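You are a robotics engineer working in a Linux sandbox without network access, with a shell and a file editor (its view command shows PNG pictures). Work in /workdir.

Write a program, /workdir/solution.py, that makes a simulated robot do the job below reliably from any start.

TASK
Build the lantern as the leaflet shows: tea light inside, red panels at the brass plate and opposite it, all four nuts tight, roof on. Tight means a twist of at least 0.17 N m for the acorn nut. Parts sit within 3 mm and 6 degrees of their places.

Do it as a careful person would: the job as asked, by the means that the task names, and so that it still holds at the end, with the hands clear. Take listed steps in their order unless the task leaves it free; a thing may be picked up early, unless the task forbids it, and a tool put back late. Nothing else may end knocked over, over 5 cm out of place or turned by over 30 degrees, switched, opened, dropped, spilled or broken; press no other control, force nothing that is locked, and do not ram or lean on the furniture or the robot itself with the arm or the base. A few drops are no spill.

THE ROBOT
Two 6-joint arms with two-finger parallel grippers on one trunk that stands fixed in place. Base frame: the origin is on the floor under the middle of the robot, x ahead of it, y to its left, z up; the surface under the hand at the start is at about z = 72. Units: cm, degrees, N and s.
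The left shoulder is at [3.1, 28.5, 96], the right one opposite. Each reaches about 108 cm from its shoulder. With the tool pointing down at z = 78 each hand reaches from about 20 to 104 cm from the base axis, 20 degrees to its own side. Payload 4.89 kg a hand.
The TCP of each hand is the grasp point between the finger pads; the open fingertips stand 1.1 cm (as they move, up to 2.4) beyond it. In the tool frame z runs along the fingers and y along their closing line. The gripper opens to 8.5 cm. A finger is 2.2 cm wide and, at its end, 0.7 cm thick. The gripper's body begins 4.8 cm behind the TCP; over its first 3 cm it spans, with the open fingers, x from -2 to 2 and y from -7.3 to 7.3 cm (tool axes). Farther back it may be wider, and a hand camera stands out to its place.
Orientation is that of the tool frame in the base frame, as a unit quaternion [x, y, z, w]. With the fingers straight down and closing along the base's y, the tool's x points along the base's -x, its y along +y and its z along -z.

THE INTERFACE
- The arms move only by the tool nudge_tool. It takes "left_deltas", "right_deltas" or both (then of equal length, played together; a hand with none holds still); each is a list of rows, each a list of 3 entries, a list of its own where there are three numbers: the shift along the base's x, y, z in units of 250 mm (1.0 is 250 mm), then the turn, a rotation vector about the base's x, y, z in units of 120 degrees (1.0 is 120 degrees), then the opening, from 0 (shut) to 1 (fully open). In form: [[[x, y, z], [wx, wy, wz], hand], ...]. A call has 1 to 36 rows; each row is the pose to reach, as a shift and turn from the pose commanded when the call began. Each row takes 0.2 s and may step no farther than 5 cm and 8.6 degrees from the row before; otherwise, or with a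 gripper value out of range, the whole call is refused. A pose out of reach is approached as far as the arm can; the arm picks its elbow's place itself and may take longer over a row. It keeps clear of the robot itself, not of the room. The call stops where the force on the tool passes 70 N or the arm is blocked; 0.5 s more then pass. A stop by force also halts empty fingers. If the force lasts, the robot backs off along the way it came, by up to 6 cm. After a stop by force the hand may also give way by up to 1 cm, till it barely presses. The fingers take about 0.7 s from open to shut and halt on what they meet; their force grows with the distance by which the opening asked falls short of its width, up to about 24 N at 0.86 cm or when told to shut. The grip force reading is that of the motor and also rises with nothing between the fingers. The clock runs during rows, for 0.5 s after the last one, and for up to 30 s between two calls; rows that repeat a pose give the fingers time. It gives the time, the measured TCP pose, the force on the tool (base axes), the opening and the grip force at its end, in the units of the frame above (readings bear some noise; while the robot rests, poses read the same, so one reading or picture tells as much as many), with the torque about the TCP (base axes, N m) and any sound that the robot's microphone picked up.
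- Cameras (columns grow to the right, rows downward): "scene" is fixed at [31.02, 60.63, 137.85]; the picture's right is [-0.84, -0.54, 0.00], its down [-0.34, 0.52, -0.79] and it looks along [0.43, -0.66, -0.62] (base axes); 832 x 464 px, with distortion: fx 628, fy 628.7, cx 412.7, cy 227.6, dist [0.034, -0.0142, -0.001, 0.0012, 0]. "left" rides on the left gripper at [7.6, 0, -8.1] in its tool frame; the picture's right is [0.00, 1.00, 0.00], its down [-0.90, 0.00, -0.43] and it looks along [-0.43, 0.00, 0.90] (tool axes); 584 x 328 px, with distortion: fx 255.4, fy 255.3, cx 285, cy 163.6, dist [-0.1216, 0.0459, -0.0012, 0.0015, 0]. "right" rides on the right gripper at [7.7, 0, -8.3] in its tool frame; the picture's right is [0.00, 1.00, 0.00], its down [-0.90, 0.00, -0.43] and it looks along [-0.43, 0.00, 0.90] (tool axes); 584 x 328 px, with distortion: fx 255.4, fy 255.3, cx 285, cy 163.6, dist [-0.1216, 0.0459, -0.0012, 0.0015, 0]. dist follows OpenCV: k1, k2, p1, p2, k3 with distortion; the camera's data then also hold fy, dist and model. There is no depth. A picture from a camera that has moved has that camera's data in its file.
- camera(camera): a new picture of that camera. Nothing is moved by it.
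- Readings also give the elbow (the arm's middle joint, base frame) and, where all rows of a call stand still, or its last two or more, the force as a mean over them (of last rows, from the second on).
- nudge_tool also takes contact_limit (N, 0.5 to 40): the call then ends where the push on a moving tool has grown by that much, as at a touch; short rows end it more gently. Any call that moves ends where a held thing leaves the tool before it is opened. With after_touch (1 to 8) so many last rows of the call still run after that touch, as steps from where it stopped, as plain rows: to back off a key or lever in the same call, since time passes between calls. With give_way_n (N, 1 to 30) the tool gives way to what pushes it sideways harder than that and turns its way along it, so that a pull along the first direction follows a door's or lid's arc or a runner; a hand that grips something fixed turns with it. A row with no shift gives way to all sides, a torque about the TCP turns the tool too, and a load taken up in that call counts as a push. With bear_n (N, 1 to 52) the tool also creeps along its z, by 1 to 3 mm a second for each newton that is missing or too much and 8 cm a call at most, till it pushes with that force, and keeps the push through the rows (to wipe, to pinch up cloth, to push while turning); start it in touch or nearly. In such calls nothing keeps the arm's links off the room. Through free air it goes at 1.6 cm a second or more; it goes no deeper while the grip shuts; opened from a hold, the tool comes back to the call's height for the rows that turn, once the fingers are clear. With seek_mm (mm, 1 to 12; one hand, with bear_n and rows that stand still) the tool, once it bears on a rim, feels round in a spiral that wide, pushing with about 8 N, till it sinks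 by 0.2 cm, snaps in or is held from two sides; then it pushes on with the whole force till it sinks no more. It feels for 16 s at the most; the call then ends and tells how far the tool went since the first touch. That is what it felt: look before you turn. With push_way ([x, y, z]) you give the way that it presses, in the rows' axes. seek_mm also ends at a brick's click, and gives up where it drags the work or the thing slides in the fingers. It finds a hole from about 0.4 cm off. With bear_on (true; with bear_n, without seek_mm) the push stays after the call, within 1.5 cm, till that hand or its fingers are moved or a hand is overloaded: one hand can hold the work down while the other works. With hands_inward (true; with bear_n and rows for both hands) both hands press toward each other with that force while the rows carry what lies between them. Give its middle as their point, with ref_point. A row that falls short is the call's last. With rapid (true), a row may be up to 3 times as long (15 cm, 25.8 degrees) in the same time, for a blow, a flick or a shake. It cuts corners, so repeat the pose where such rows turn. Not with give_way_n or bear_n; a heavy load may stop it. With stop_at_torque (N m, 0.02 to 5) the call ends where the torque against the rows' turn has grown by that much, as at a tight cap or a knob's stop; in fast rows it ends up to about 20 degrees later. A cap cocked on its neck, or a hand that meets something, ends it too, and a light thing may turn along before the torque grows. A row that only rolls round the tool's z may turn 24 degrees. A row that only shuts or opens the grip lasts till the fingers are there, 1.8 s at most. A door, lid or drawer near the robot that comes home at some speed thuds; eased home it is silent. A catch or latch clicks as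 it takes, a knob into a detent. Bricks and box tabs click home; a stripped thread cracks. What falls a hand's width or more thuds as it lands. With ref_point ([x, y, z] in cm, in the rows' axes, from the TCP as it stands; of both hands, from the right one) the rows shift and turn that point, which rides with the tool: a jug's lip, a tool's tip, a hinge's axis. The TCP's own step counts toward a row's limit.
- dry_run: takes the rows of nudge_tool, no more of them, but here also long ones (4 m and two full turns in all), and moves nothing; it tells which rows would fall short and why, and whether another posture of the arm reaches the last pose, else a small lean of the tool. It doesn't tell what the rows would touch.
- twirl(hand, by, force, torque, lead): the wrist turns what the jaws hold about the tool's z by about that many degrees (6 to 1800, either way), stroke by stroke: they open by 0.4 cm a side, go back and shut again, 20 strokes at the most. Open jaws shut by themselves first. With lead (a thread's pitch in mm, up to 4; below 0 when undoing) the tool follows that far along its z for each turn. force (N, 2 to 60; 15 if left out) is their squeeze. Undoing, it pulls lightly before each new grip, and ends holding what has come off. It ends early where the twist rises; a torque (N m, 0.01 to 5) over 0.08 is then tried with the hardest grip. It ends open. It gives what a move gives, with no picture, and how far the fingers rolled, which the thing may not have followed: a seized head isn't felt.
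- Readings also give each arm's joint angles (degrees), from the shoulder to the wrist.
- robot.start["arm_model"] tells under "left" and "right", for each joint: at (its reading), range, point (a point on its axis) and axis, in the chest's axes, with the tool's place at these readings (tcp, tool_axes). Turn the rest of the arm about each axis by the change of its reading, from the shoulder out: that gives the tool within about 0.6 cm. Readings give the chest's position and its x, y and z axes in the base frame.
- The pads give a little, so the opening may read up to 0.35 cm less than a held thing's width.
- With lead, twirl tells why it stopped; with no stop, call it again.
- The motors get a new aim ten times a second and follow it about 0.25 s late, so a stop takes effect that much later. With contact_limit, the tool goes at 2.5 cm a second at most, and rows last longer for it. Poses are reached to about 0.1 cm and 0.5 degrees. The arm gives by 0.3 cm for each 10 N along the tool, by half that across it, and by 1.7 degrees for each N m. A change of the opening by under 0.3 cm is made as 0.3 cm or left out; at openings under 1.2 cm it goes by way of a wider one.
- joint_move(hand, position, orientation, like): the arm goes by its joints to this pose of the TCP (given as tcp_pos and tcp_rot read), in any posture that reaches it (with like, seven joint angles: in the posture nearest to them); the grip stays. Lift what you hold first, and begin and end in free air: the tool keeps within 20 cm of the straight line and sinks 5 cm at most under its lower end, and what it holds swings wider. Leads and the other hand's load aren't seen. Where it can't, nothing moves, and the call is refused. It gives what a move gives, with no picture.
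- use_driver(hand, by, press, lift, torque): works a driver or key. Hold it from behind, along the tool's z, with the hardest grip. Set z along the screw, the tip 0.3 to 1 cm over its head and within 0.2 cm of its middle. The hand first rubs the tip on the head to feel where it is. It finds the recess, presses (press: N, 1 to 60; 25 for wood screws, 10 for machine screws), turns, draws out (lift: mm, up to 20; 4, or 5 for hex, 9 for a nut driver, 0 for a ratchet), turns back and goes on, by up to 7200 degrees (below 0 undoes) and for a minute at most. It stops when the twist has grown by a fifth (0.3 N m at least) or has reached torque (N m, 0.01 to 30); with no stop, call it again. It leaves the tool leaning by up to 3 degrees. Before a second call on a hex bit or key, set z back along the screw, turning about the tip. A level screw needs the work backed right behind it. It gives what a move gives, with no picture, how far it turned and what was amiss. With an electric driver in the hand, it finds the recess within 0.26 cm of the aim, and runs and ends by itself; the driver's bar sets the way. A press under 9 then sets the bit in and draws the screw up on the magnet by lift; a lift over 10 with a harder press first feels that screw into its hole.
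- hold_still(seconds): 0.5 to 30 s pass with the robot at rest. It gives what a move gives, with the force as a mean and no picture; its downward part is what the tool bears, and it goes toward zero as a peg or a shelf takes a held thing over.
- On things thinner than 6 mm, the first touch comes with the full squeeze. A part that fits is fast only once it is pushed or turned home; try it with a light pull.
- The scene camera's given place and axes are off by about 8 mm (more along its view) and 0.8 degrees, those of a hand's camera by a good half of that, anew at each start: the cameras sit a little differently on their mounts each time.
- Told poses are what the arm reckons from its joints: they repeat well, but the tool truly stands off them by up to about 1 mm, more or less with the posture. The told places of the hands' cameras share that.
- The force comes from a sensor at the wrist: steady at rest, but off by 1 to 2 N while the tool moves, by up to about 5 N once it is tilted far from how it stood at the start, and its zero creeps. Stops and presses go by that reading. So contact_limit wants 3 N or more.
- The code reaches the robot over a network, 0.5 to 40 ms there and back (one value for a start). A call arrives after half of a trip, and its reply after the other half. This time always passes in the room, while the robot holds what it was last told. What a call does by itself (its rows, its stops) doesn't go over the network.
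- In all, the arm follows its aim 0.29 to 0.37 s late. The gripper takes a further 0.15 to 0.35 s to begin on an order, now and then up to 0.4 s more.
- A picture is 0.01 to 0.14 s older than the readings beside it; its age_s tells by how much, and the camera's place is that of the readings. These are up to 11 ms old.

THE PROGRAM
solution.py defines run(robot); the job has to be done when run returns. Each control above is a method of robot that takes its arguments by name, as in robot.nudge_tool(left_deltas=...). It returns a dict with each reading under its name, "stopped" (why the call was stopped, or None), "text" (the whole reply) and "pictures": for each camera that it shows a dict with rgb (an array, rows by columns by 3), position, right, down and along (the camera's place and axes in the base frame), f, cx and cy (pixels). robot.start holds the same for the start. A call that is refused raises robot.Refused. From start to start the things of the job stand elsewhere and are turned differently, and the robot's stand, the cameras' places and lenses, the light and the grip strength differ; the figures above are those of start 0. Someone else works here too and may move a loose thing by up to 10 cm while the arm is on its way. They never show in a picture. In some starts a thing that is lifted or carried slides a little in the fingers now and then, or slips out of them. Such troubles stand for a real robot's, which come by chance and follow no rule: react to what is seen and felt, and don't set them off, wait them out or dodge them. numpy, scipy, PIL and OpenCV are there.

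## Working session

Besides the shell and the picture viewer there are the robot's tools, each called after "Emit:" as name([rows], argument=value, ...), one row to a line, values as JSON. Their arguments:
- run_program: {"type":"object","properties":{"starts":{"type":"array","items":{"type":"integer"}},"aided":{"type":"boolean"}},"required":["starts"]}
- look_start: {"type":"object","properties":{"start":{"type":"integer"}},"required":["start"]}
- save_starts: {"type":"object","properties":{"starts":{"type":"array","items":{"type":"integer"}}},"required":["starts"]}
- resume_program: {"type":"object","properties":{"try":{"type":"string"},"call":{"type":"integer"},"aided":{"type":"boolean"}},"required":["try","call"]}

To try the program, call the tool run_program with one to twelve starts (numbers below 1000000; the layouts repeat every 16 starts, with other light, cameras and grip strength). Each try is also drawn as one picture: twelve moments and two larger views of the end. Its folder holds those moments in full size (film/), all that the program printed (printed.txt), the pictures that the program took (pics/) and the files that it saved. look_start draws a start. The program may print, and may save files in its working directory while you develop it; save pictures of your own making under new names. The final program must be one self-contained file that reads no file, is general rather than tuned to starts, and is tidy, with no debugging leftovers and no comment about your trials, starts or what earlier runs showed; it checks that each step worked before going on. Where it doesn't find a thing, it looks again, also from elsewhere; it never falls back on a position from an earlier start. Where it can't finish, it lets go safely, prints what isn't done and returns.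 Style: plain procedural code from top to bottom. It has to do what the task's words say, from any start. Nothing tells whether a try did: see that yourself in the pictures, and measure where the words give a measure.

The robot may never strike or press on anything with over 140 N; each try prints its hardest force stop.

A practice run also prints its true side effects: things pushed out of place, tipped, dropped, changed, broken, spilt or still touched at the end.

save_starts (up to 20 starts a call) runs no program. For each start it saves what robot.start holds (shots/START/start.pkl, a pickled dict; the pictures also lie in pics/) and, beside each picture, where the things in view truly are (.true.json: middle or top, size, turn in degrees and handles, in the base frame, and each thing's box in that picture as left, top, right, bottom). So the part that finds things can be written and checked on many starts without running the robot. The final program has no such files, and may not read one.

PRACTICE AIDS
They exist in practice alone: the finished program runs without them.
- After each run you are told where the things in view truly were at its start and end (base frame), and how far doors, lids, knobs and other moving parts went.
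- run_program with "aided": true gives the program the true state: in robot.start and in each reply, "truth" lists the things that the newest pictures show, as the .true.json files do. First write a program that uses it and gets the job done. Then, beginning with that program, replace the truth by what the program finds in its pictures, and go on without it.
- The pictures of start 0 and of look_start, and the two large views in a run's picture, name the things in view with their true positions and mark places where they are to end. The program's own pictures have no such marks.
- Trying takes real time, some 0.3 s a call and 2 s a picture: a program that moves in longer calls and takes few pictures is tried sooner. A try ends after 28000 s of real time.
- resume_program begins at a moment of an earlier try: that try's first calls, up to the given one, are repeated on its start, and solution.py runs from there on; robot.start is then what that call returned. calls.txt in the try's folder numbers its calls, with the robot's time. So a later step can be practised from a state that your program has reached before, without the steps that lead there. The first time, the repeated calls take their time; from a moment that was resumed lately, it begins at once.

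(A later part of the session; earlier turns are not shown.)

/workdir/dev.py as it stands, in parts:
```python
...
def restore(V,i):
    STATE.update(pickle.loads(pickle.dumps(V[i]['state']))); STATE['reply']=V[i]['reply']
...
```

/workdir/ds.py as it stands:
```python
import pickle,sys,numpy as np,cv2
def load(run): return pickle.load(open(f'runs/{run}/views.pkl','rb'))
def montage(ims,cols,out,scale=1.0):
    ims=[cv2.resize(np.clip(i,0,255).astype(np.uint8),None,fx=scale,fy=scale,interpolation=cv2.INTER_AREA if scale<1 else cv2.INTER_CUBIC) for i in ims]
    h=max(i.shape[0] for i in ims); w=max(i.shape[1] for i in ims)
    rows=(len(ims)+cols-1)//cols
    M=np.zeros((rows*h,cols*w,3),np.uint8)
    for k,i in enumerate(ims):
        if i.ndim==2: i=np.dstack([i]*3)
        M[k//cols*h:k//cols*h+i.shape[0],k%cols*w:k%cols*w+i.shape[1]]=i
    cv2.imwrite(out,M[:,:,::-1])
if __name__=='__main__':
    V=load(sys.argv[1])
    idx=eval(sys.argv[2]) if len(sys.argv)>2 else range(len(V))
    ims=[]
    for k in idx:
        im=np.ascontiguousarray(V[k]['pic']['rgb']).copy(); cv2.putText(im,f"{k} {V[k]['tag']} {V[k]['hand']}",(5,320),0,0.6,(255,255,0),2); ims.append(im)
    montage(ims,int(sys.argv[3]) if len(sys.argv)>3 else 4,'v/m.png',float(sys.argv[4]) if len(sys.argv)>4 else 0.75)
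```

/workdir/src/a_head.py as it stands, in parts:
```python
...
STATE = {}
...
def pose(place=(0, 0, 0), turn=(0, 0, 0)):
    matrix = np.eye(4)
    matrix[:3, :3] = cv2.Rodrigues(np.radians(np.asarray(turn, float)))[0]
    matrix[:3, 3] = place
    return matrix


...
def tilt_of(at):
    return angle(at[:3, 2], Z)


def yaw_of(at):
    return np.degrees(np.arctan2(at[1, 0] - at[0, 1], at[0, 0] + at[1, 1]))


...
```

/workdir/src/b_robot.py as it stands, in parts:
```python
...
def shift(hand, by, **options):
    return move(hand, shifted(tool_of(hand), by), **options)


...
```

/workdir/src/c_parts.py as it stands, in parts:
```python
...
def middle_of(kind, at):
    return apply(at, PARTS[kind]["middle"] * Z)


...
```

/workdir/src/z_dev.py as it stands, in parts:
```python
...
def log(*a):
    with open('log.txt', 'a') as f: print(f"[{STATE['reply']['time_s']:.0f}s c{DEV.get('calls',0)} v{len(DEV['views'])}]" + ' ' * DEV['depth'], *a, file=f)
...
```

```bash
cd /workdir && grep -n "" runs/018_start12/log.txt | cut -c1-230 | sed -n '40,125p' | grep -v "picked\|touch .*o 0.2"
```

```text
40:[417s c203 v65] inspected red panel left q 0.73 [81.33  6.72 79.17] tilt 1 yaw -89.5 err [0.03 0.02 0.07] true tilt 0 yaw 91.0 slot 0
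41:[424s c207 v67] inspected red panel left q 0.79 [90.97 33.26 77.51] tilt 0 yaw 90.1 err [-0.03 -0.04  0.21] true tilt 0 yaw -90.0 slot None
42:[424s c207 v67] plan 0.1s left cost 10.8 w 0.3 o 2.7/2.7 [90.94 33.84 81.68] yaw -90 lean [-30.  -0.] -> slot 1  [90.79  7.36 83.29] yaw -90 lean [-30.  -0.]
44:[442s c216 v69] lined [90.85  6.81 90.96] tilt 0 yaw -90.5 err [0.05 0.01 0.46] true tilt 0 yaw -90.0 | moved in hand [ 0.04 -0.01  0.28] target shift [ 0.02  0.02 -0.  ]
46:[465s c226 v71] inspected red panel left q 0.78 [90.9   6.77 79.12] tilt 0 yaw -89.3 err [ 0.1  -0.03  0.02] true tilt 0 yaw -90.0 slot 1
47:[471s c230 v73] inspected green panel left q 0.67 [84.93 33.21 77.51] tilt 5 yaw 90.3 err [-0.07 -0.09  0.21] true tilt 0 yaw -90.0 slot None
48:[471s c230 v73] plan 0.1s left cost 4.5 w 0.3 o 2.7/2.7 [84.57 33.17 81.83] yaw -90 lean [ 1. -5.] -> slot 0  [85.99 11.57 83.45] yaw 0 lean [-0.  0.]
50:[489s c239 v75] lined [85.95 11.46 90.65] tilt 1 yaw -0.3 err [ 0.05 -0.04  0.15] true tilt 1 yaw 0.0 | moved in hand [ 0.09 -0.13 -0.02] target shift [ 0.03 -0.   -0.  ]
52:[516s c250 v77] inspected green panel left q 0.63 [86.02 11.53 79.11] tilt 1 yaw -0.2 err [ 0.02 -0.07  0.01] true tilt 0 yaw 0.0 slot 0
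53:[523s c254 v79] inspected green panel left q 0.68 [97.02 33.24 77.45] tilt 4 yaw 90.4 err [ 0.02 -0.06  0.15] true tilt 0 yaw -90.0 slot None
54:[523s c254 v79] plan 0.1s left cost 7.7 w 0.3 o 2.7/2.7 [96.76 33.58 81.73] yaw -90 lean [-15.  -4.] -> slot 1  [85.68  1.97 83.41] yaw 0 lean [  0. -15.]
56:[542s c263 v81] lined [86.02  1.95 90.74] tilt 1 yaw 0.2 err [0.02 0.05 0.14] true tilt 1 yaw 0.0 | moved in hand [ 0.01 -0.08  0.06] target shift [0.04 0.02 0.  ]
58:[568s c274 v83] inspected green panel left q 0.52 [86.02  1.84 79.06] tilt 1 yaw -0.8 err [ 0.12 -0.06 -0.04] true tilt 0 yaw 0.0 slot 1
59:[580s c279 v85] inspected frame right q 0.82 [ 93.   -20.25  74.47] tilt 0 yaw -0.1 err [ 0.   -0.05 -0.03] true tilt 0 yaw -90.0 slot None
60:[580s c279 v85] plan 0.1s right cost 7.3 w 3.5 o 5.9/5.9 [ 92.63 -25.    75.8 ] yaw -0 lean [ -0. -15.] -> slot 0  [85.63  2.02 85.4 ] yaw 0 lean [  0. -15.]
62:[597s c288 v87] lined [85.92  6.9  88.15] tilt 0 yaw 0.1 err [ 0.02 -0.    0.05] true tilt 0 yaw -90.0 | moved in hand [0.01 0.03 0.06] target shift [ 0.05 -0.01 -0.  ]
63:[604s c290 v87]   > contact=5 touch [85.71  1.92 85.43] yaw 0 lean [  0. -15.] F [0.7 0.6 0.1] T [ 0.04  0.08 -0.02] o 3.48
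64:[618s c297 v89] inspected frame left q 0.69 [86.07  6.78 84.08] tilt 0 yaw 0.1 err [ 0.07  0.08 -0.02] true tilt 0 yaw -90.0 slot 0
65:[630s c303 v92] inspected nut left q 0.88 [79.02 -5.71 74.07] tilt 0 yaw 61.5 err [ 0.02 -0.01 -0.03] true tilt 0 yaw -90.0 slot None
66:[630s c303 v92] plan 1.1s left cost 5.5 w 2.4 o 4.8/4.8 [79.02 -5.71 75.63] yaw 30 lean [-0. -0.] -> slot 1  [81.19 11.57 87.23] yaw -0 lean [-0.  0.]
68:[647s c312 v94] lined [81.05 11.56 88.89] tilt 0 yaw 0.1 err [-0.05  0.06  0.09] true tilt 0 yaw -120.0 | moved in hand [ 0.   -0.01  0.13] target shift [0.02 0.01 0.  ]
69:[652s c314 v94]   > contact=4 touch [81.24 11.65 87.85] yaw -0 lean [-0. -0.] F [-0.2  0.9  1.1] T [-0.11 -0.08  0.02] o 2.4
70:[656s c315 v94]   > stop_at=0.15 None [81.17 11.51 87.83] yaw -135 lean [0. 0.] F [-2.   1.8  0.1] T [ 0.07 -0.13  0.05] o 2.4
71:[657s c316 v94]   > contact=4 touch [81.19 11.59 87.93] yaw -135 lean [0. 0.] F [-2.3  1.9 -1. ] T [-0.03 -0.08 -0.01] o 2.4
72:[657s c316 v94] thread True dz [-0.02 -0.01  0.82] F [-2.3  1.9 -1. ]
73:[671s c325 v97] inspected nut left q 0.72 [81.2  11.81 86.05] tilt 27 yaw 133.1 err [-0.    0.21 -0.25] true tilt 0 yaw 105.0 slot None
74:[671s c325 v97] plan 2.5s left cost 7.0 w 2.4 o 4.8/4.8 [81.19 12.52 87.45] yaw -90 lean [-27.  -0.] -> slot None  [64.98 18.76 74.73] yaw -0 lean [-0.  0.]
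76:[693s c334 v98]   > the force on the tool passed its limit at 70 N (the readings are from  [65.13 18.8  86.24] yaw -0 lean [ 0. -0.] F [-2.8  1.1  2.8] T [-0.43 -0.25 -0.03] o 2.28
77:[693s c334 v98] TROUBLE stopped in row 18 (left hand): the force on the tool passed its limit at 70 N (the readings are from after the stop); the commanded pose is now the measured one < travel < travel < put < advance < build 
78:[693s c334 v98] set aside nut
79:[694s c335 v98]   > the force on the tool passed its limit at 100 N (the readings are from [65.27 18.8  86.31] yaw -0 lean [ 0. -1.] F [-3.7  3.6  4.5] T [-0.22 -0.27 -0.02] o 2.28
80:[694s c335 v98] TROUBLE stopped in row 3 (left hand): the force on the tool passed its limit at 100 N (the readings are from after the stop); the commanded pose is now the measured one < travel < travel < put < set_aside < make
81:[695s c336 v98]   > contact=4 touch [65.24 18.8  86.3 ] yaw -0 lean [ 0. -1.] F [-0.4  0.6 -1.3] T [-0.19 -0.2  -0.01] o 2.28
82:[787s c390 v120] survey 12s missing ['nut'] roof [ 74.9 -21.4  74.4] t1; nut [91.  -5.7 74.1] t0; nut [85.  -5.7 74.1] t0; nut [100.1  -8.1  74.1] t0
83:[812s c397 v123] inspected nut left q 0.90 [85.   -5.71 74.06] tilt 0 yaw 4.1 err [ 0.   -0.01 -0.04] true tilt 0 yaw -90.0 slot None
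84:[812s c397 v123] plan 1.6s right cost 7.4 w 2.4 o 4.8/4.8 [85.   -5.71 75.63] yaw 90 lean [-0.  0.] -> slot 2  [81.19  1.97 87.23] yaw -0 lean [-0.  0.]
86:[839s c407 v125] lined [81.22  2.05 88.9 ] tilt 0 yaw 0.4 err [0.12 0.05 0.  ] true tilt 0 yaw -180.0 | moved in hand [0.02 0.08 0.04] target shift [ 0.   -0.01 -0.  ]
87:[849s c410 v125]   > stop_at=0.15 None [81.09  2.07 87.23] yaw -135 lean [ 1. -0.] F [-0.5 -0.7 -0.9] T [ 0.1  -0.07 -0.01] o 2.4
88:[851s c411 v125] thread False dz [-0.1   0.15  0.6 ] F [-0.1  0.3 -1.4]
89:[853s c413 v126] lined [81.1   2.02 88.79] tilt 0 yaw -135.1 err [ 0.   -0.08 -0.11] true tilt 1 yaw 45.0 | moved in hand [-0.01  0.01 -0.12] target shift [-0.  0.  0.]
90:[866s c416 v126]   > stop_at=0.15 None [81.14  2.01 87.25] yaw -135 lean [0. 0.] F [-0.3 -0.2 -0.3] T [ 0.03 -0.05  0.  ] o 2.4
91:[867s c417 v126] thread False dz [-0.01  0.11  0.61] F [-0.1  0.  -0.9]
92:[869s c419 v127] lined [81.16  2.01 88.85] tilt 0 yaw -134.9 err [ 0.06 -0.09 -0.05] true tilt 1 yaw 45.0 | moved in hand [-0.01  0.01  0.08] target shift [-0.  0.  0.]
93:[882s c422 v127]   > stop_at=0.15 None [81.13  2.   87.19] yaw -135 lean [0. 0.] F [-0.4 -0.2 -0.3] T [ 0.02 -0.07 -0.01] o 2.4
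94:[884s c423 v127] thread False dz [-0.02  0.05  0.66] F [ 0.1  0.3 -1. ]
95:[885s c424 v127] TROUBLE the nut does not go into its place < put < advance < build < run < run < <module> < _run_code
96:[885s c424 v127] set aside nut
97:[891s c426 v128] lined [64.96 -5.25 76.84] tilt 0 yaw -0.5 err [ 0.06  0.05 -0.06] true tilt 0 yaw 180.0 | moved in hand [-0.    0.01  0.03] target shift [0. 0. 0.]
98:[898s c428 v128]   > contact=5 touch [65.06 -5.25 74.73] yaw -0 lean [-0. -0.] F [-0.1 -0.3  0.8] T [ 0.04 -0.01  0.01] o 2.4
99:[994s c482 v150] survey 12s missing ['nut'] roof [ 74.9 -21.4  74.3] t1; nut [65.  -5.2 73.2] t0; nut [91.  -5.7 74.1] t0; nut [100.1  -8.   74.1] t0
100:[1019s c489 v153] inspected nut left q 0.91 [91.   -5.72 74.06] tilt 0 yaw -41.8 err [-0.   -0.02 -0.04] true tilt 0 yaw -90.0 slot None
101:[1019s c489 v153] plan 1.2s right cost 12.1 w 2.4 o 4.8/4.8 [90.86 -6.24 75.81] yaw 75 lean [14. -4.] -> slot 3  [90.33  1.7  87.41] yaw 30 lean [  7. -13.]
103:[1045s c499 v155] lined [90.86  1.96 88.78] tilt 0 yaw 30.4 err [ 0.06 -0.04 -0.12] true tilt 1 yaw -134.0 | moved in hand [-0.    0.01 -0.05] target shift [ 0. -0. -0.]
104:[1052s c502 v155]   > stop_at=0.15 None [90.21  2.05 87.46] yaw -16 lean [ -4. -15.] F [ 1.2  1.  -0.1] T [-0.12  0.2  -0.08] o 2.32
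105:[1054s c503 v155] thread False dz [-0.09  0.33  0.64] F [ 0.7  0.8 -0.1]
106:[1056s c505 v156] lined [90.76  1.9  88.76] tilt 0 yaw -15.5 err [ 0.06 -0.1  -0.14] true tilt 1 yaw -180.0 | moved in hand [ 0.    0.   -0.02] target shift [0. 0. 0.]
107:[1064s c508 v156]   > stop_at=0.15 None [90.24  2.08 87.53] yaw -15 lean [ -4. -15.] F [ 1.1  0.8 -0.8] T [-0.09  0.16 -0.07] o 2.32
108:[1066s c509 v156] thread False dz [-0.08  0.41  0.61] F [ 0.9  1.4 -0.8]
109:[1068s c511 v157] lined [90.82  1.99 88.81] tilt 0 yaw -15.1 err [ 0.12 -0.01 -0.09] true tilt 1 yaw -179.0 | moved in hand [0.   0.01 0.01] target shift [0. 0. 0.]
110:[1076s c514 v157]   > stop_at=0.15 None [90.2   2.1  87.46] yaw -15 lean [ -4. -15.] F [ 1.2  1.3 -0.2] T [-0.16  0.2  -0.09] o 2.32
111:[1078s c515 v157] thread False dz [-0.16  0.41  0.58] F [ 1.2  1.3 -1.1]
112:[1079s c516 v157] TROUBLE the nut does not go into its place < put < advance < build < run < run < <module> < _run_code
113:[1079s c516 v157] set aside nut
114:[1084s c518 v158] lined [65.03  6.75 76.91] tilt 0 yaw -0.1 err [ 0.13 -0.05 -0.09] true tilt 1 yaw -164.0 | moved in hand [0.   0.   0.03] target shift [0. 0. 0.]
115:[1090s c520 v158]   > contact=5 touch [64.45  6.74 74.92] yaw -0 lean [  0. -15.] F [1.6 1.6 0.3] T [-0.18  0.2  -0.07] o 2.32
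116:[1187s c574 v180] survey 11s missing ['nut'] roof [ 74.9 -21.4  74.4] t1; nut [65.  -5.2 73.2] t0; nut [100.1  -8.   74.1] t0; nut [64.9  6.7 73.2] t0
117:[1210s c581 v183] inspected nut left q 0.88 [65.05 -5.18 73.16] tilt 0 yaw -3.8 err [ 0.05  0.02 -0.04] true tilt 0 yaw -180.0 slot None
118:[1210s c581 v183] plan 1.2s left cost 6.1 w 2.4 o 4.8/4.8 [65.05 -5.18 74.73] yaw 75 lean [0. 0.] -> slot 1  [81.19 11.57 87.23] yaw -0 lean [-0.  0.]
120:[1226s c590 v185] lined [81.17 11.64 89.01] tilt 0 yaw -0.2 err [-0.03  0.04  0.11] true tilt 0 yaw 105.0 | moved in hand [ 0.   -0.01  0.13] target shift [0. 0. 0.]
121:[1236s c593 v185]   > stop_at=0.15 None [81.22 11.66 87.13] yaw -135 lean [-0.  0.] F [-0.6  1.6  0.3] T [-0.21 -0.1   0.  ] o 2.32
122:[1238s c594 v185] thread False dz [0.04 0.05 0.59] F [-0.5  0.6 -0.2]
123:[1240s c596 v186] lined [81.13 11.6  88.89] tilt 0 yaw -134.6 err [-0.07  0.   -0.01] true tilt 1 yaw -29.0 | moved in hand [ 0.02 -0.01 -0.11] target shift [-0.01 -0.    0.  ]
124:[1252s c599 v186]   > stop_at=0.15 None [81.11 11.53 87.14] yaw -135 lean [-0. -0.] F [-0.9  1.  -0.6] T [-0.1  -0.12  0.01] o 2.32
125:[1254s c600 v186] thread False dz [-0.06 -0.02  0.56] F [-1.   1.7  0.8]
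```

```bash
cd /workdir && head -1 runs/018_start3/log.txt; tail -n1 runs/018_start*/log.txt | grep end; grep -h "red panel" runs/018_start3/log.txt runs/018_start9/log.txt runs/018_start1/log.txt | grep -v "survey\|TROUBLE" | cut -c1-170
```

```text
[0s c0 v0] scenario {'skip': ('frame', 'nut', 'roof'), 'drop': {'tea light': [0.6], 'post': [0.3, None, None, 0.6]}} /workdir/runs/018_start3
[1516s c743 v112] end 2368s real
[660s c316 v116] end 948s real
[1676s c799 v248] end 2176s real
[1074s c486 v168] end 1411s real
[2083s c946 v220] end 3013s real
[1830s c815 v167] end 2735s real
[686s c323 v116] end 924s real
[748s c336 v108] inspected red panel left q 0.85 [69.07 33.36 77.37] tilt 0 yaw 89.3 err [0.07 0.06 0.07] true tilt 0 yaw -90.0 slot None
[812s c365 v120] inspected red panel left q 0.84 [69.07 33.35 77.37] tilt 0 yaw 89.2 err [0.07 0.05 0.07] true tilt 0 yaw -90.0 slot None
[876s c394 v132] inspected red panel left q 0.81 [68.99 33.34 77.48] tilt 1 yaw 89.9 err [-0.01  0.04  0.18] true tilt 0 yaw -90.0 slot None
[939s c423 v144] inspected red panel left q 0.86 [69.01 33.35 77.47] tilt 2 yaw 89.4 err [0.01 0.05 0.17] true tilt 0 yaw -90.0 slot None
[1001s c452 v156] inspected red panel left q 0.82 [68.98 33.36 77.51] tilt 1 yaw 89.8 err [-0.02  0.06  0.21] true tilt 0 yaw -90.0 slot None
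[1065s c481 v168] inspected red panel left q 0.81 [68.99 33.34 77.51] tilt 1 yaw 89.8 err [-0.01  0.04  0.21] true tilt 0 yaw -90.0 slot None
[0s c0 v0] scenario {'skip': ('tea light', 'frame', 'nut', 'roof'), 'drop': {'red panel': [0.15], 'green panel': [0.75]}} /workdir/runs/018_start9
[343s c162 v55] inspected red panel left q 0.77 [69.02 18.36 77.5 ] tilt 1 yaw 89.9 err [0.02 0.06 0.2 ] true tilt 0 yaw -90.0 slot None
[356s c170 v56] DEV DROP red panel from [68.85 18.4  84.81]
[426s c202 v68] inspected red panel left q 0.86 [69.3  18.36 77.51] tilt 4 yaw 90.2 err [0.   0.06 0.21] true tilt 4 yaw -90.0 slot None
[490s c231 v80] inspected red panel left q 0.87 [69.3  18.36 77.56] tilt 4 yaw 90.0 err [0.   0.06 0.26] true tilt 4 yaw -90.0 slot None
[552s c260 v92] inspected red panel left q 0.83 [69.31 18.36 77.55] tilt 4 yaw 89.9 err [0.01 0.06 0.25] true tilt 4 yaw -90.0 slot None
[614s c289 v104] inspected red panel left q 0.87 [69.28 18.34 77.54] tilt 4 yaw 90.2 err [-0.02  0.04  0.24] true tilt 4 yaw -90.0 slot None
[677s c318 v116] inspected red panel left q 0.78 [69.44 18.33 77.39] tilt 0 yaw 89.6 err [0.14 0.03 0.09] true tilt 4 yaw -90.0 slot None
[0s c0 v0] scenario {'skip': ('tea light', 'frame', 'nut', 'roof'), 'drop': {'red panel': [0.55], 'green panel': [0.3]}} /workdir/runs/018_start1
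[314s c158 v55] inspected red panel left q 0.83 [64.18 33.34 77.39] tilt 0 yaw 89.9 err [0.18 0.04 0.09] true tilt 0 yaw -90.0 slot None
[329s c166 v56] DEV DROP red panel from [64.75 24.48 92.56]
[397s c195 v68] inspected red panel left q 0.81 [76.25 33.27 77.37] tilt 0 yaw 89.1 err [ 0.25 -0.03  0.07] true tilt 0 yaw -90.0 slot None
[462s c224 v80] inspected red panel left q 0.79 [76.13 33.33 77.5 ] tilt 1 yaw 89.5 err [0.13 0.03 0.2 ] true tilt 0 yaw -90.0 slot None
[526s c253 v92] inspected red panel left q 0.73 [76.11 33.32 77.53] tilt 1 yaw 90.5 err [0.11 0.02 0.23] true tilt 0 yaw -90.0 slot None
[588s c282 v104] inspected red panel left q 0.67 [76.23 33.33 77.37] tilt 0 yaw 87.6 err [0.23 0.03 0.07] true tilt 0 yaw -90.0 slot None
[652s c311 v116] inspected red panel left q 0.77 [76.14 33.34 77.51] tilt 2 yaw 89.6 err [0.14 0.04 0.21] true tilt 0 yaw -90.0 slot None
```

```bash
cd /workdir && cat > t12.py <<'E'
exec(open('dev.py').read())
V=load('018_start3'); restore(V,107)
for t in STATE['things']: print(t['kind'],t['slot'],middle_of(t['kind'],t['at']),round(tilt_of(t['at'])))
print(STATE['base'][:3,3],yaw_of(STATE['base']))
E
python3 t12.py; grep -v "picked" runs/018_start8/log.txt | cut -c1-200 | sed -n '32,105p' | grep -v "stop_at=0.12 None"
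```

```text
tea light 0 [76.03  6.77 75.16] 1
post 1 [71.19 11.68 78.89] 0
post 0 [80.77 11.67 78.89] 0
frame None [ 82.99 -20.23  74.48] 0
roof None [ 61.72 -24.97  73.89] 9
red panel None [68.98 33.31 77.52] 0
red panel None [68.98 33.31 77.51] 0
green panel None [74.99 33.32 77.35] 0
green panel None [75.   33.32 77.35] 0
post 3 [80.78  2.09 78.9 ] 0
nut None [75.   -5.7  74.09] 0
nut None [88.2  -9.31 74.1 ] 0
nut None [58.62 -0.27 73.19] 0
nut None [ 81.12 -10.72  74.09] 0
post 2 [71.14  2.08 78.9 ] 0
[75.96  6.87 72.9 ] -0.008553305075734905
[435s c203 v70] lined [80.95 11.81 88.18] tilt 1 yaw 0.0 err [ 0.05 -0.09  0.08] true tilt 0 yaw -90.0 | moved in hand [-0.   -0.01  0.09] target shift [ 0.05 -0.06 -0.  ]
[442s c205 v70]   > contact=5 touch [80.8   7.   85.43] yaw -0 lean [ -0. -15.] F [-0.5  0.3  0.4] T [ 0.11 -0.19  0.  ] o 3.48
[458s c212 v72] inspected frame left q 0.58 [81.03 11.81 84.07] tilt 0 yaw -0.1 err [ 0.03  0.01 -0.03] true tilt 0 yaw -90.0 slot 0
[469s c218 v75] inspected nut left q 0.91 [74.   -0.69 74.07] tilt 0 yaw 126.5 err [ 0.    0.01 -0.03] true tilt 0 yaw -90.0 slot None
[469s c218 v75] plan 1.3s left cost 5.7 w 2.4 o 4.8/4.8 [74.   -0.69 75.64] yaw 30 lean [-0. -0.] -> slot 2  [76.19  6.99 87.23] yaw 0 lean [-0. -0.]
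[486s c227 v77] lined [76.16  7.03 88.81] tilt 0 yaw 0.0 err [0.06 0.03 0.01] true tilt 0 yaw -120.0 | moved in hand [ 0.   -0.01 -0.01] target shift [ 0.   -0.01  0.  ]
[491s c229 v77]   > contact=4 touch [76.13  6.95 87.81] yaw -0 lean [0. 0.] F [ 0.  -0.4  1. ] T [ 0.07 -0.03 -0.01] o 2.36
[496s c230 v77]   > stop_at=0.15 None [76.15  6.94 87.78] yaw -135 lean [0. 0.] F [-3.6 -2.7  0.6] T [ 0.12 -0.09  0.03] o 2.36
[498s c231 v77]   > contact=4 touch [76.14  6.94 87.82] yaw -135 lean [0. 0.] F [-1.5 -1.1 -1.4] T [ 0.05 -0.09  0.  ] o 2.36
[498s c231 v77] thread True dz [-0.03 -0.05  0.6 ] F [-1.5 -1.1 -1.4]
[512s c240 v80] inspected nut left q 0.78 [76.14  6.93 86.15] tilt 11 yaw 4.0 err [ 0.04 -0.07 -0.15] true tilt 0 yaw 105.0 slot 2
[512s c240 v80] strokes left [76.19  6.99 87.18] yaw 120 lean [0. 0.] 225 0.7s
[673s c308 v80] tight
[673s c308 v80] twists [0.02, 0.03, 0.01, 0.04, -0.01, 0.0, -0.0, 0.04, 0.0, 0.03, -0.01, -0.03, 0.01, -0.0, 0.01, 0.05, 0.01, 0.09, 0.01, 0.04, 0.08, 0.1, 0.17, 0.13, 0.16, 0.17, 0.28, 0.28]
[692s c316 v83] inspected nut left q 0.89 [78.82  1.21 74.07] tilt 0 yaw -1.5 err [ 0.02  0.01 -0.03] true tilt 0 yaw -70.0 slot None
[692s c316 v83] plan 1.7s left cost 8.0 w 2.4 o 4.8/4.8 [78.55  0.75 75.81] yaw 60 lean [13. -8.] -> slot 1  [75.66 16.59 87.41] yaw 0 lean [ -0. -15.]
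[712s c325 v85] lined [76.24 16.62 88.88] tilt 0 yaw 0.1 err [ 0.04  0.02 -0.02] true tilt 0 yaw -130.0 | moved in hand [-0.  0.  0.] target shift [0.08 0.06 0.  ]
[717s c327 v85]   > contact=4 touch [75.68 16.63 88.03] yaw -0 lean [  0. -15.] F [-0.4  0.2  0.3] T [ 0.03 -0.11  0.02] o 2.39
[722s c328 v85]   > stop_at=0.15 None [76.61 17.04 88.  ] yaw -136 lean [-11.  11.] F [-3.  -1.   0.2] T [ 0.04 -0.04  0.02] o 2.39
[723s c329 v85]   > contact=4 touch [76.63 17.04 88.01] yaw -136 lean [-11.  11.] F [-2.5 -0.2 -1.2] T [ 0.04 -0.04 -0.01] o 2.39
[723s c329 v85] thread True dz [0.95 0.41 0.59] F [-2.5 -0.2 -1.2]
[737s c338 v88] inspected nut left q 0.79 [76.26 16.7  86.22] tilt 2 yaw -0.7 err [-0.04  0.   -0.08] true tilt 0 yaw 94.0 slot 1
[737s c338 v88] strokes left [76.19 16.59 87.18] yaw 120 lean [0. 0.] 225 0.7s
[884s c397 v88]   > stop_at=0.12 the torque grew by the amount asked [76.18 16.62 87.24] yaw 112 lean [ 0. -0.] F [-0.8 -0.2 -0.2] T [ 0.1  -0.13 -0.13] o 2.36
[901s c408 v88] tight
[901s c408 v88] twists [-0.0, 0.04, 0.0, 0.02, 0.01, 0.01, 0.01, 0.05, 0.01, 0.03, 0.02, 0.05, 0.01, 0.04, 0.01, 0.05, 0.01, 0.08, 0.01, -0.13, -0.01, 0.05, 0.04, 0.1, 0.16, 0.15, 0.19, 0.19]
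[918s c416 v91] inspected nut left q 0.89 [82.51 -4.7  74.08] tilt 0 yaw -0.4 err [ 0.01 -0.   -0.02] true tilt 0 yaw 88.0 slot None
[918s c416 v91] plan 1.3s left cost 6.5 w 2.4 o 4.8/4.8 [82.51 -4.7  75.64] yaw -30 lean [0. 0.] -> slot 3  [85.79  6.98 87.23] yaw 0 lean [-0. -0.]
[936s c424 v92]   > the held thing left the tool [83.52 -1.19 90.44] yaw -21 lean [ 0. -0.] F [-0.4 -0.6  0.2] T [ 0.12 -0.09  0.  ] o 0.87
[936s c424 v92] TROUBLE stopped in row 8 (left hand): the held thing left the tool; the commanded pose is now the measured one < travel < travel < put < advance < build < run < run
[976s c450 v102] survey 14s missing [] roof [ 72.1 -18.7  74.1] t0; red panel [74.1 38.2 77.5] t0; red panel [74.1 38.2 77.5] t0; green panel [80.1 38.2 77.3] t0; green panel [80.1 38.2 77.3] t0; tea 
[1005s c457 v105] inspected nut left q 0.91 [80.18  2.48 74.07] tilt 0 yaw -178.1 err [-0.02 -0.02 -0.03] true tilt 0 yaw 29.0 slot None
[1005s c457 v105] plan 1.5s left cost 9.9 w 2.4 o 4.8/4.8 [80.18  1.94 75.81] yaw 90 lean [15. -0.] -> slot 3  [85.25  6.98 87.41] yaw 0 lean [ -0. -15.]
[1028s c466 v107] lined [85.8   7.   88.82] tilt 0 yaw -0.1 err [0.   0.   0.02] true tilt 0 yaw -61.0 | moved in hand [-0.    0.    0.01] target shift [0.04 0.03 0.  ]
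[1033s c468 v107]   > contact=4 touch [85.32  7.02 87.98] yaw 0 lean [  0. -14.] F [-0.2  0.1  1.2] T [ 0.02 -0.06  0.04] o 2.39
[1038s c469 v107]   > stop_at=0.15 None [86.16  7.36 87.95] yaw -135 lean [-10.  10.] F [ 1.6 -1.3 -0.8] T [-0.02 -0.05  0.07] o 2.39
[1039s c470 v107]   > contact=4 touch [86.19  7.39 87.98] yaw -135 lean [-10.  10.] F [ 0.7 -1.6 -2. ] T [ 0.04 -0.04  0.04] o 2.39
[1039s c470 v107] thread True dz [0.89 0.38 0.59] F [ 0.7 -1.6 -2. ]
```

```bash
cd /workdir && cat > lg.sh <<'E'
#!/bin/bash
# lg.sh run from_s to_s : compact log
awk -v a=${2:-0} -v b=${3:-99999} '{t=substr($1,2)+0} t>=a && t<=b' runs/$1/log.txt | grep -v "stop_at=0.12 None\|  > contact=[45] touch\|  > stop_at=0.15 None\|^.\{,22\}tight$" | sed -e 's/; the commanded pose.*//' -e 's/ < .*//' -e 's/  */ /g' -e 's/\[ /[/g' -e 's/ \]/]/g' -e 's/-0\.\([] ]\)/0\1/g' -e 's/ 0\.\([] ]\)/ 0\1/g' -e 's/\[0\. /[0 /g' -e 's/ lean \[0 0\]//g' -e 's/ yaw [-0-9.]* err/ err/' -e 's/\(true tilt [0-9]*\) yaw [-0-9.]*/\1/' -e 's/ target shift.*//' | cut -c1-${4:-170}
E
chmod +x lg.sh; ./lg.sh 018_start8 1040 | grep -v "strokes\|twists"; echo; ./lg.sh 018_start7 300 | grep -v "strokes\|twists\|thread\|lined" | cut -c1-150
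```

```text
[1055s c479 v110] inspected nut left q 0.74 [85.94 7.03 86.16] tilt 7 err [0.04 0.03 -0.14] true tilt 0 slot 3
[1239s c561 v113] inspected nut left q 0.85 [99.13 -4.52 73.15] tilt 128 err [-0.17 -0.02 0.05] true tilt 123 slot None
[1239s c561 v113] plan 9.4s left cost 19.2 w 2.4 o 4.8/4.8 [97.7 -4.36 74.96] yaw -6 lean [-4. -37.] -> slot None [58.41 23.8 74.82] yaw -0 lean [0 -42.]
[1254s c565 v114] TROUBLE the fingers met something on their way to the nut
[1294s c590 v124] survey 13s missing [] roof [72.1 -18.7 74.1] t0; red panel [74.1 38.3 77.6] t1; red panel [74.1 38.2 77.6] t1; green panel [80.1 38.3 77.3] t0; green pa
[1327s c597 v127] inspected nut left q 0.83 [99.26 -4.45 73.16] tilt 123 err [-0.04 0.05 0.06] true tilt 123 slot None
[1327s c597 v127] plan 9.1s right cost 17.8 w 2.4 o 4.8/4.8 [98.23 -4.43 74.91] yaw -1 lean [0 -27.] -> slot None [58.95 -0.2 74.9] yaw -0 lean [0 -27.]
[1359s c605 v128] picked o 2.39 grip 41.0
[1364s c607 v129] lined [59.99 -0.23 76.8] tilt 123 err [0.19 -0.03 0] true tilt 127 | moved in hand [0 0 0]
[1390s c618 v132] inspected nut left q 0.85 [59.74 -0.11 73.16] tilt 123 err [-0.06 -0.01 0.06] true tilt 123 slot None
[1390s c618 v132] plan 11.3s left cost 15.9 w 2.4 o 4.8/4.8 [60.66 -0.11 75.03] yaw 0 lean [0 33.] -> slot None [58.36 23.8 74.67] yaw -0 lean [0 -45.]
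[1415s c625 v133] picked o 2.39 grip 40.8
[1418s c627 v134] lined [60.02 23.78 77.25] tilt 45 err [-0.08 -0.02 0.05] true tilt 45 | moved in hand [0 0.01 0.09]
[1440s c638 v137] inspected nut left q 0.89 [58.88 23.92 73.17] tilt 0 err [-0.02 0.02 -0.03] true tilt 0 slot None
[1440s c638 v137] plan 0.7s left cost 3.6 w 2.4 o 4.8/4.8 [58.88 23.92 74.73] yaw 0 -> slot 0 [85.79 16.58 87.23] yaw 0
[1454s c645 v138] picked o 2.39 grip 40.7
[1458s c646 v138] > the held thing left the tool [73.71 19.83 92.54] yaw 0 F [0.1 -1.3 -0.3] T [0.19 0.01 0] o 0.8
[1458s c646 v138] TROUBLE stopped in row 13 (left hand): the held thing left the tool
[1497s c672 v148] survey 14s missing [] roof [72.1 -18.7 74.1] t0; red panel [74.1 38.3 77.5] t1; red panel [74.1 38.3 77.5] t1; green panel [80. 38.3 77.3] t0; green pan
[1524s c679 v151] inspected nut left q 0.87 [57. 35.7 73.27] tilt 91 err [0 0 0.07] true tilt 90 slot None
[1524s c679 v151] plan 5.0s left cost 11.9 w 2.4 o 4.8/4.8 [55.78 35.88 74.71] yaw -8 lean [-7. -46.] -> slot None [61.18 23.8 74.8] yaw -0 lean [0 33.]
[1542s c686 v152] picked o 2.32 grip 40.8
[1545s c688 v153] lined [59.88 23.87 76.97] tilt 12 err [-0.02 -0.03 0.07] true tilt 14 | moved in hand [-0.09 -0.02 -0.04]
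[1567s c699 v156] inspected nut left q 0.90 [60.57 23.85 73.17] tilt 0 err [-0.03 0.05 -0.03] true tilt 0 slot None
[1567s c699 v156] plan 0.7s left cost 3.9 w 2.4 o 4.8/4.8 [60.57 23.85 74.74] yaw 15 -> slot 0 [85.79 16.58 87.23] yaw 0
[1581s c706 v157] picked o 2.36 grip 40.4
[1586s c708 v158] lined [85.82 16.55 88.89] tilt 0 err [0.02 -0.05 0.09] true tilt 0 | moved in hand [0 0 0.06]
[1596s c712 v158] thread True dz [-0.07 -0.04 0.69] F [-0.4 -0.9 -3.2]
[1611s c721 v161] inspected nut left q 0.75 [85.87 16.63 86.23] tilt 2 err [-0.03 0.03 -0.07] true tilt 0 slot 0
[1759s c780 v161] > stop_at=0.12 the torque grew by the amount asked [85.8 16.57 87.19] yaw 112 F [-0.4 -0.4 -0.3] T [0.11 0.03 -0.11] o 2.36
[1783s c794 v163] inspected roof right q 0.85 [72. -18.68 75.63] tilt 0 err [0 -0.08 0.23] true tilt 0 slot None
[1783s c794 v163] plan 0.1s left cost 6.5 w 1.75 o 4.2/4.2 [71.99 -18.68 78.73] yaw -8 -> slot 0 [80.99 11.78 89.51] yaw -0
[1801s c802 v164] picked o 1.81 grip 41.0
[1806s c804 v165] lined [81.04 11.84 89.53] tilt 1 err [0.04 0.04 0.33] true tilt 0 | moved in hand [0.05 0 0.06]
[1824s c813 v167] inspected roof left q 0.88 [81.01 11.79 86.43] tilt 0 err [0.01 -0.01 0.13] true tilt 0 slot 0
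[1830s c815 v167] end 2735s real

[311s c154 v53] inspected post left q 0.71 [85.86 6.9 78.93] tilt 0 err [0.06 0 0.03] true tilt 0 slot 3
[318s c158 v55] inspected frame left q 0.83 [88.06 -15.32 74.52] tilt 0 err [0.06 -0.12 0.02] true tilt 0 slot None
[318s c158 v55] plan 0.2s right cost 8.0 w 3.5 o 5.9/5.9 [87.7 -20.07 75.85] yaw 0 lean [0 -15.] -> slot 0 [80.72 6.96 85.46] yaw -0 lean [0 -15.]
[337s c166 v56] picked o 3.48 grip 36.6
[339s c167 v56] DEV DROP frame from [88.11 -15.26 88.15]
[342s c169 v56] TROUBLE dev drop
[383s c195 v66] survey 23s missing [] frame [88.1 -16.1 74.5] t0; roof [68.4 -14.5 74.2] t17; red panel [74.1 38.2 77.6] t0; red panel [74.1 38.2 77.6
[412s c199 v68] inspected frame right q 0.84 [88.14 -16.14 74.52] tilt 0 err [0.04 0.06 0.02] true tilt 0 slot None
[412s c199 v68] plan 0.2s right cost 8.5 w 3.5 o 5.9/5.9 [87.8 -20.89 75.86] yaw 0 lean [0 -15.] -> slot 0 [80.72 6.96 85.46] yaw -0 lean [0 -15.]
[424s c206 v69] picked o 3.48 grip 36.1
[426s c207 v69] > the held thing left the tool [87.73 -20.84 87.16] yaw 0 lean [0 -15.] F [-0.3 -0.4 -0.5] T [0.06 -0.06 0.03] o 1.99
[426s c207 v69] TROUBLE stopped in row 5 (right hand): the held thing left the tool
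[467s c233 v79] survey 17s missing [] frame [89. -16.7 74.5] t0; roof [68.4 -14.5 74.2] t17; red panel [74.1 38.2 77.6] t0; red panel [74.1 38.2 77.6]
[492s c237 v81] inspected frame right q 0.89 [89.06 -16.74 74.54] tilt 0 err [0.06 0.06 0.04] true tilt 0 slot None
[492s c237 v81] plan 0.1s right cost 8.6 w 3.5 o 5.9/5.9 [88.62 -21.49 75.87] yaw -1 lean [0 -15.] -> slot 0 [80.72 6.96 85.46] yaw -0 lean [0 -15.]
[503s c244 v82] picked o 3.48 grip 36.7
[530s c255 v85] inspected frame left q 0.59 [81.12 11.75 84.12] tilt 0 err [0.02 -0.05 0.02] true tilt 0 slot 0
[542s c261 v88] inspected nut left q 0.95 [63.2 0.16 73.22] tilt 0 err [0.1 -0.04 0.02] true tilt 0 slot None
[542s c261 v88] plan 1.2s left cost 5.6 w 2.4 o 4.8/4.8 [63.2 0.16 74.79] yaw -0 -> slot 2 [76.28 6.91 87.29] yaw 0
[556s c268 v89] picked o 2.39 grip 36.8
[584s c283 v93] inspected nut left q 0.77 [76.32 6.79 86.22] tilt 8 err [0.12 -0.11 -0.08] true tilt 0 slot 2
[736s c342 v93] > stop_at=0.12 the torque grew by the amount asked [76.25 6.91 87.29] yaw 112 F [0.8 0.3 0.4] T [0.01 0.28 -0.11] o 2.36
[774s c366 v96] inspected nut left q 0.91 [80.14 -0.81 74.12] tilt 0 err [0.14 -0.11 0.02] true tilt 0 slot None
[774s c366 v96] plan 1.2s left cost 5.5 w 2.4 o 4.8/4.8 [80.14 -0.81 75.69] yaw 90 -> slot 1 [76.29 16.51 87.29] yaw 0
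[787s c373 v97] picked o 2.36 grip 0.3
[788s c374 v97] > the held thing left the tool [80.14 -0.83 81.04] yaw 90 F [1.3 -0.3 0.3] T [0.06 0.19 0.01] o 0.8
[788s c374 v97] TROUBLE stopped in row 2 (left hand): the held thing left the tool
[828s c400 v107] survey 15s missing [] roof [68.3 -14.5 74.1] t16; red panel [74.1 38.3 77.6] t0; red panel [74.1 38.3 77.4] t0; green panel [80.1 38.
[860s c407 v110] inspected nut left q 0.93 [80.25 -0.91 74.14] tilt 0 err [0.15 -0.11 0.04] true tilt 0 slot None
[860s c407 v110] plan 1.4s left cost 6.4 w 2.4 o 4.8/4.8 [80.25 -0.91 75.7] yaw 90 -> slot 1 [76.29 16.51 87.29] yaw 0
[873s c414 v111] picked o 2.36 grip 36.8
[903s c429 v115] inspected nut left q 0.81 [76.38 16.55 86.41] tilt 0 err [0.08 -0.05 0.11] true tilt 0 slot 1
[1046s c488 v115] > stop_at=0.12 the torque grew by the amount asked [76.28 16.52 87.24] yaw 108 F [3.2 0.2 -0.5] T [0.08 0.28 -0.1] o 2.39
[1077s c506 v118] inspected nut left q 0.92 [82.64 -4.61 74.13] tilt 0 err [0.14 -0.11 0.03] true tilt 0 slot None
[1077s c506 v118] plan 1.2s left cost 6.6 w 2.4 o 4.8/4.8 [82.64 -4.61 75.7] yaw -30 -> slot 3 [85.88 6.91 87.29] yaw 0
[1092s c513 v119] picked o 2.36 grip 37.4
[1121s c528 v123] inspected nut left q 0.83 [86. 6.85 86.3] tilt 2 err [0.1 -0.05 0] true tilt 0 slot 3
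[1269s c587 v123] > stop_at=0.12 the torque grew by the amount asked [85.89 6.9 87.28] yaw 108 F [1.2 -0.2 0.1] T [0.09 0.12 -0.12] o 2.39
[1299s c604 v126] inspected nut left q 0.91 [94.92 -1.92 74.13] tilt 0 err [0.12 -0.12 0.03] true tilt 0 slot None
[1299s c604 v126] plan 1.0s left cost 10.7 w 2.4 o 4.8/4.8 [94.29 -1.75 75.89] yaw -15 lean [-8. -29.] -> slot 0 [85.24 16.51 87.49] yaw 0 lean [0 -30
[1313s c609 v127] TROUBLE the fingers met something on their way to the nut
[1353s c634 v137] survey 16s missing [] roof [68.2 -14.5 74.1] t15; red panel [74.1 38.2 77.6] t0; red panel [74.1 38.2 77.6] t0; green panel [80.1 38
[1387s c641 v140] inspected nut left q 0.92 [94.93 -1.92 74.12] tilt 0 err [0.13 -0.12 0.02] true tilt 0 slot None
[1387s c641 v140] plan 1.0s left cost 11.0 w 2.4 o 4.8/4.8 [94.31 -1.76 75.89] yaw -15 lean [-8. -29.] -> slot 0 [85.24 16.51 87.49] yaw 0 lean [0 -30
[1402s c646 v141] TROUBLE the fingers met something on their way to the nut
[1442s c671 v151] survey 14s missing [] roof [68.2 -14.5 74.1] t15; red panel [74.1 38.2 77.6] t0; red panel [74.1 38.2 77.6] t0; green panel [80.1 38
[1474s c678 v154] inspected nut left q 0.91 [94.94 -1.93 74.12] tilt 0 err [0.14 -0.13 0.02] true tilt 0 slot None
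[1474s c678 v154] plan 1.1s left cost 11.5 w 2.4 o 4.8/4.8 [94.32 -1.76 75.89] yaw -15 lean [-8. -29.] -> slot 0 [85.24 16.51 87.49] yaw 0 lean [0 -30
[1488s c683 v155] TROUBLE the fingers met something on their way to the nut
[1528s c708 v165] survey 13s missing [] roof [68.2 -14.6 74.1] t15; red panel [74.1 38.2 77.6] t0; red panel [74.1 38.2 77.6] t0; green panel [80.1 38
[1560s c715 v168] inspected nut left q 0.91 [94.95 -1.92 74.13] tilt 0 err [0.15 -0.12 0.03] true tilt 0 slot None
[1560s c715 v168] plan 1.1s left cost 12.8 w 2.4 o 4.8/4.8 [94.32 -1.75 75.89] yaw -15 lean [-8. -29.] -> slot 0 [85.24 16.51 87.49] yaw 0 lean [0 -30
[1575s c720 v169] TROUBLE the fingers met something on their way to the nut
[1615s c745 v179] survey 14s missing [] roof [68.2 -14.6 74.1] t15; red panel [74.1 38.2 77.6] t0; red panel [74.1 38.2 77.4] t0; green panel [80.1 38
[1647s c752 v182] inspected nut left q 0.92 [94.93 -1.93 74.13] tilt 0 err [0.13 -0.13 0.03] true tilt 0 slot None
[1647s c752 v182] plan 1.1s left cost 11.9 w 2.4 o 4.8/4.8 [94.31 -2.1 75.89] yaw 15 lean [8. -29.] -> slot 0 [85.24 16.51 87.49] yaw 0 lean [0 -30.]
[1663s c759 v183] picked o 2.32 grip 37.3
[1664s c760 v183] > the held thing left the tool [93.52 -1.81 91.21] yaw 15 lean [8. -29.] F [1.3 -0.7 -1.] T [0.14 0.11 0.08] o 0.84
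[1664s c760 v183] TROUBLE stopped in row 5 (left hand): the held thing left the tool
[1703s c785 v193] survey 14s missing [] roof [68.2 -14.6 74.1] t15; red panel [74.1 38.2 77.6] t0; red panel [74.1 38.2 77.6] t0; green panel [80.1 38
[1734s c792 v196] inspected nut left q 0.90 [94.37 -2.64 74.13] tilt 0 err [0.07 -0.04 0.03] true tilt 0 slot None
[1734s c792 v196] plan 1.1s left cost 12.3 w 2.4 o 4.8/4.8 [93.74 -2.81 75.89] yaw 15 lean [8. -29.] -> slot 0 [85.24 16.51 87.49] yaw 0 lean [0 -30.]
[1749s c799 v197] picked o 2.36 grip 36.6
[1777s c814 v201] inspected nut left q 0.83 [86.03 16.51 86.31] tilt 2 err [0.13 0.01 0.01] true tilt 0 slot 0
[1924s c873 v201] > stop_at=0.12 the torque grew by the amount asked [85.93 16.55 87.26] yaw 98 F [1.5 -0.4 -1.] T [0.19 0.14 -0.12] o 2.39
[1950s c888 v203] inspected roof right q 0.89 [67.78 -14.54 75.36] tilt 15 err [-0.02 0.06 0.26] true tilt 15 slot None
[1950s c888 v203] plan 0.3s left cost 6.4 w 1.75 o 4.2/4.2 [66.97 -14.53 78.35] yaw -0 lean [0 -15.] -> slot 0 [81.08 11.71 89.57] yaw -0
[1967s c896 v204] picked o 1.81 grip 37.0
[1970s c897 v204] DEV DROP roof from [71.97 -6.75 92.34]
[1972s c899 v204] TROUBLE dev drop
[2007s c921 v214] survey 22s missing [] roof [57.1 2.3 73.6] t0; red panel [74.1 38.2 77.6] t0; red panel [74.1 38.2 77.4] t0; green panel [80.1 38.2 
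[2036s c925 v216] inspected roof right q 0.89 [57.12 2.31 74.76] tilt 1 err [0.02 0.01 0.26] true tilt 0 slot None
[2036s c925 v216] plan 0.1s left cost 5.5 w 1.75 o 4.2/4.2 [57.11 2.34 77.85] yaw 30 lean [-1. 0] -> slot 0 [81.08 11.71 89.57] yaw -0
[2055s c933 v217] picked o 1.81 grip 36.6
[2078s c944 v220] inspected roof left q 0.95 [81.17 11.66 86.48] tilt 0 err [0.07 -0.04 0.18] true tilt 0 slot 0
[2083s c946 v220] end 3013s real
```

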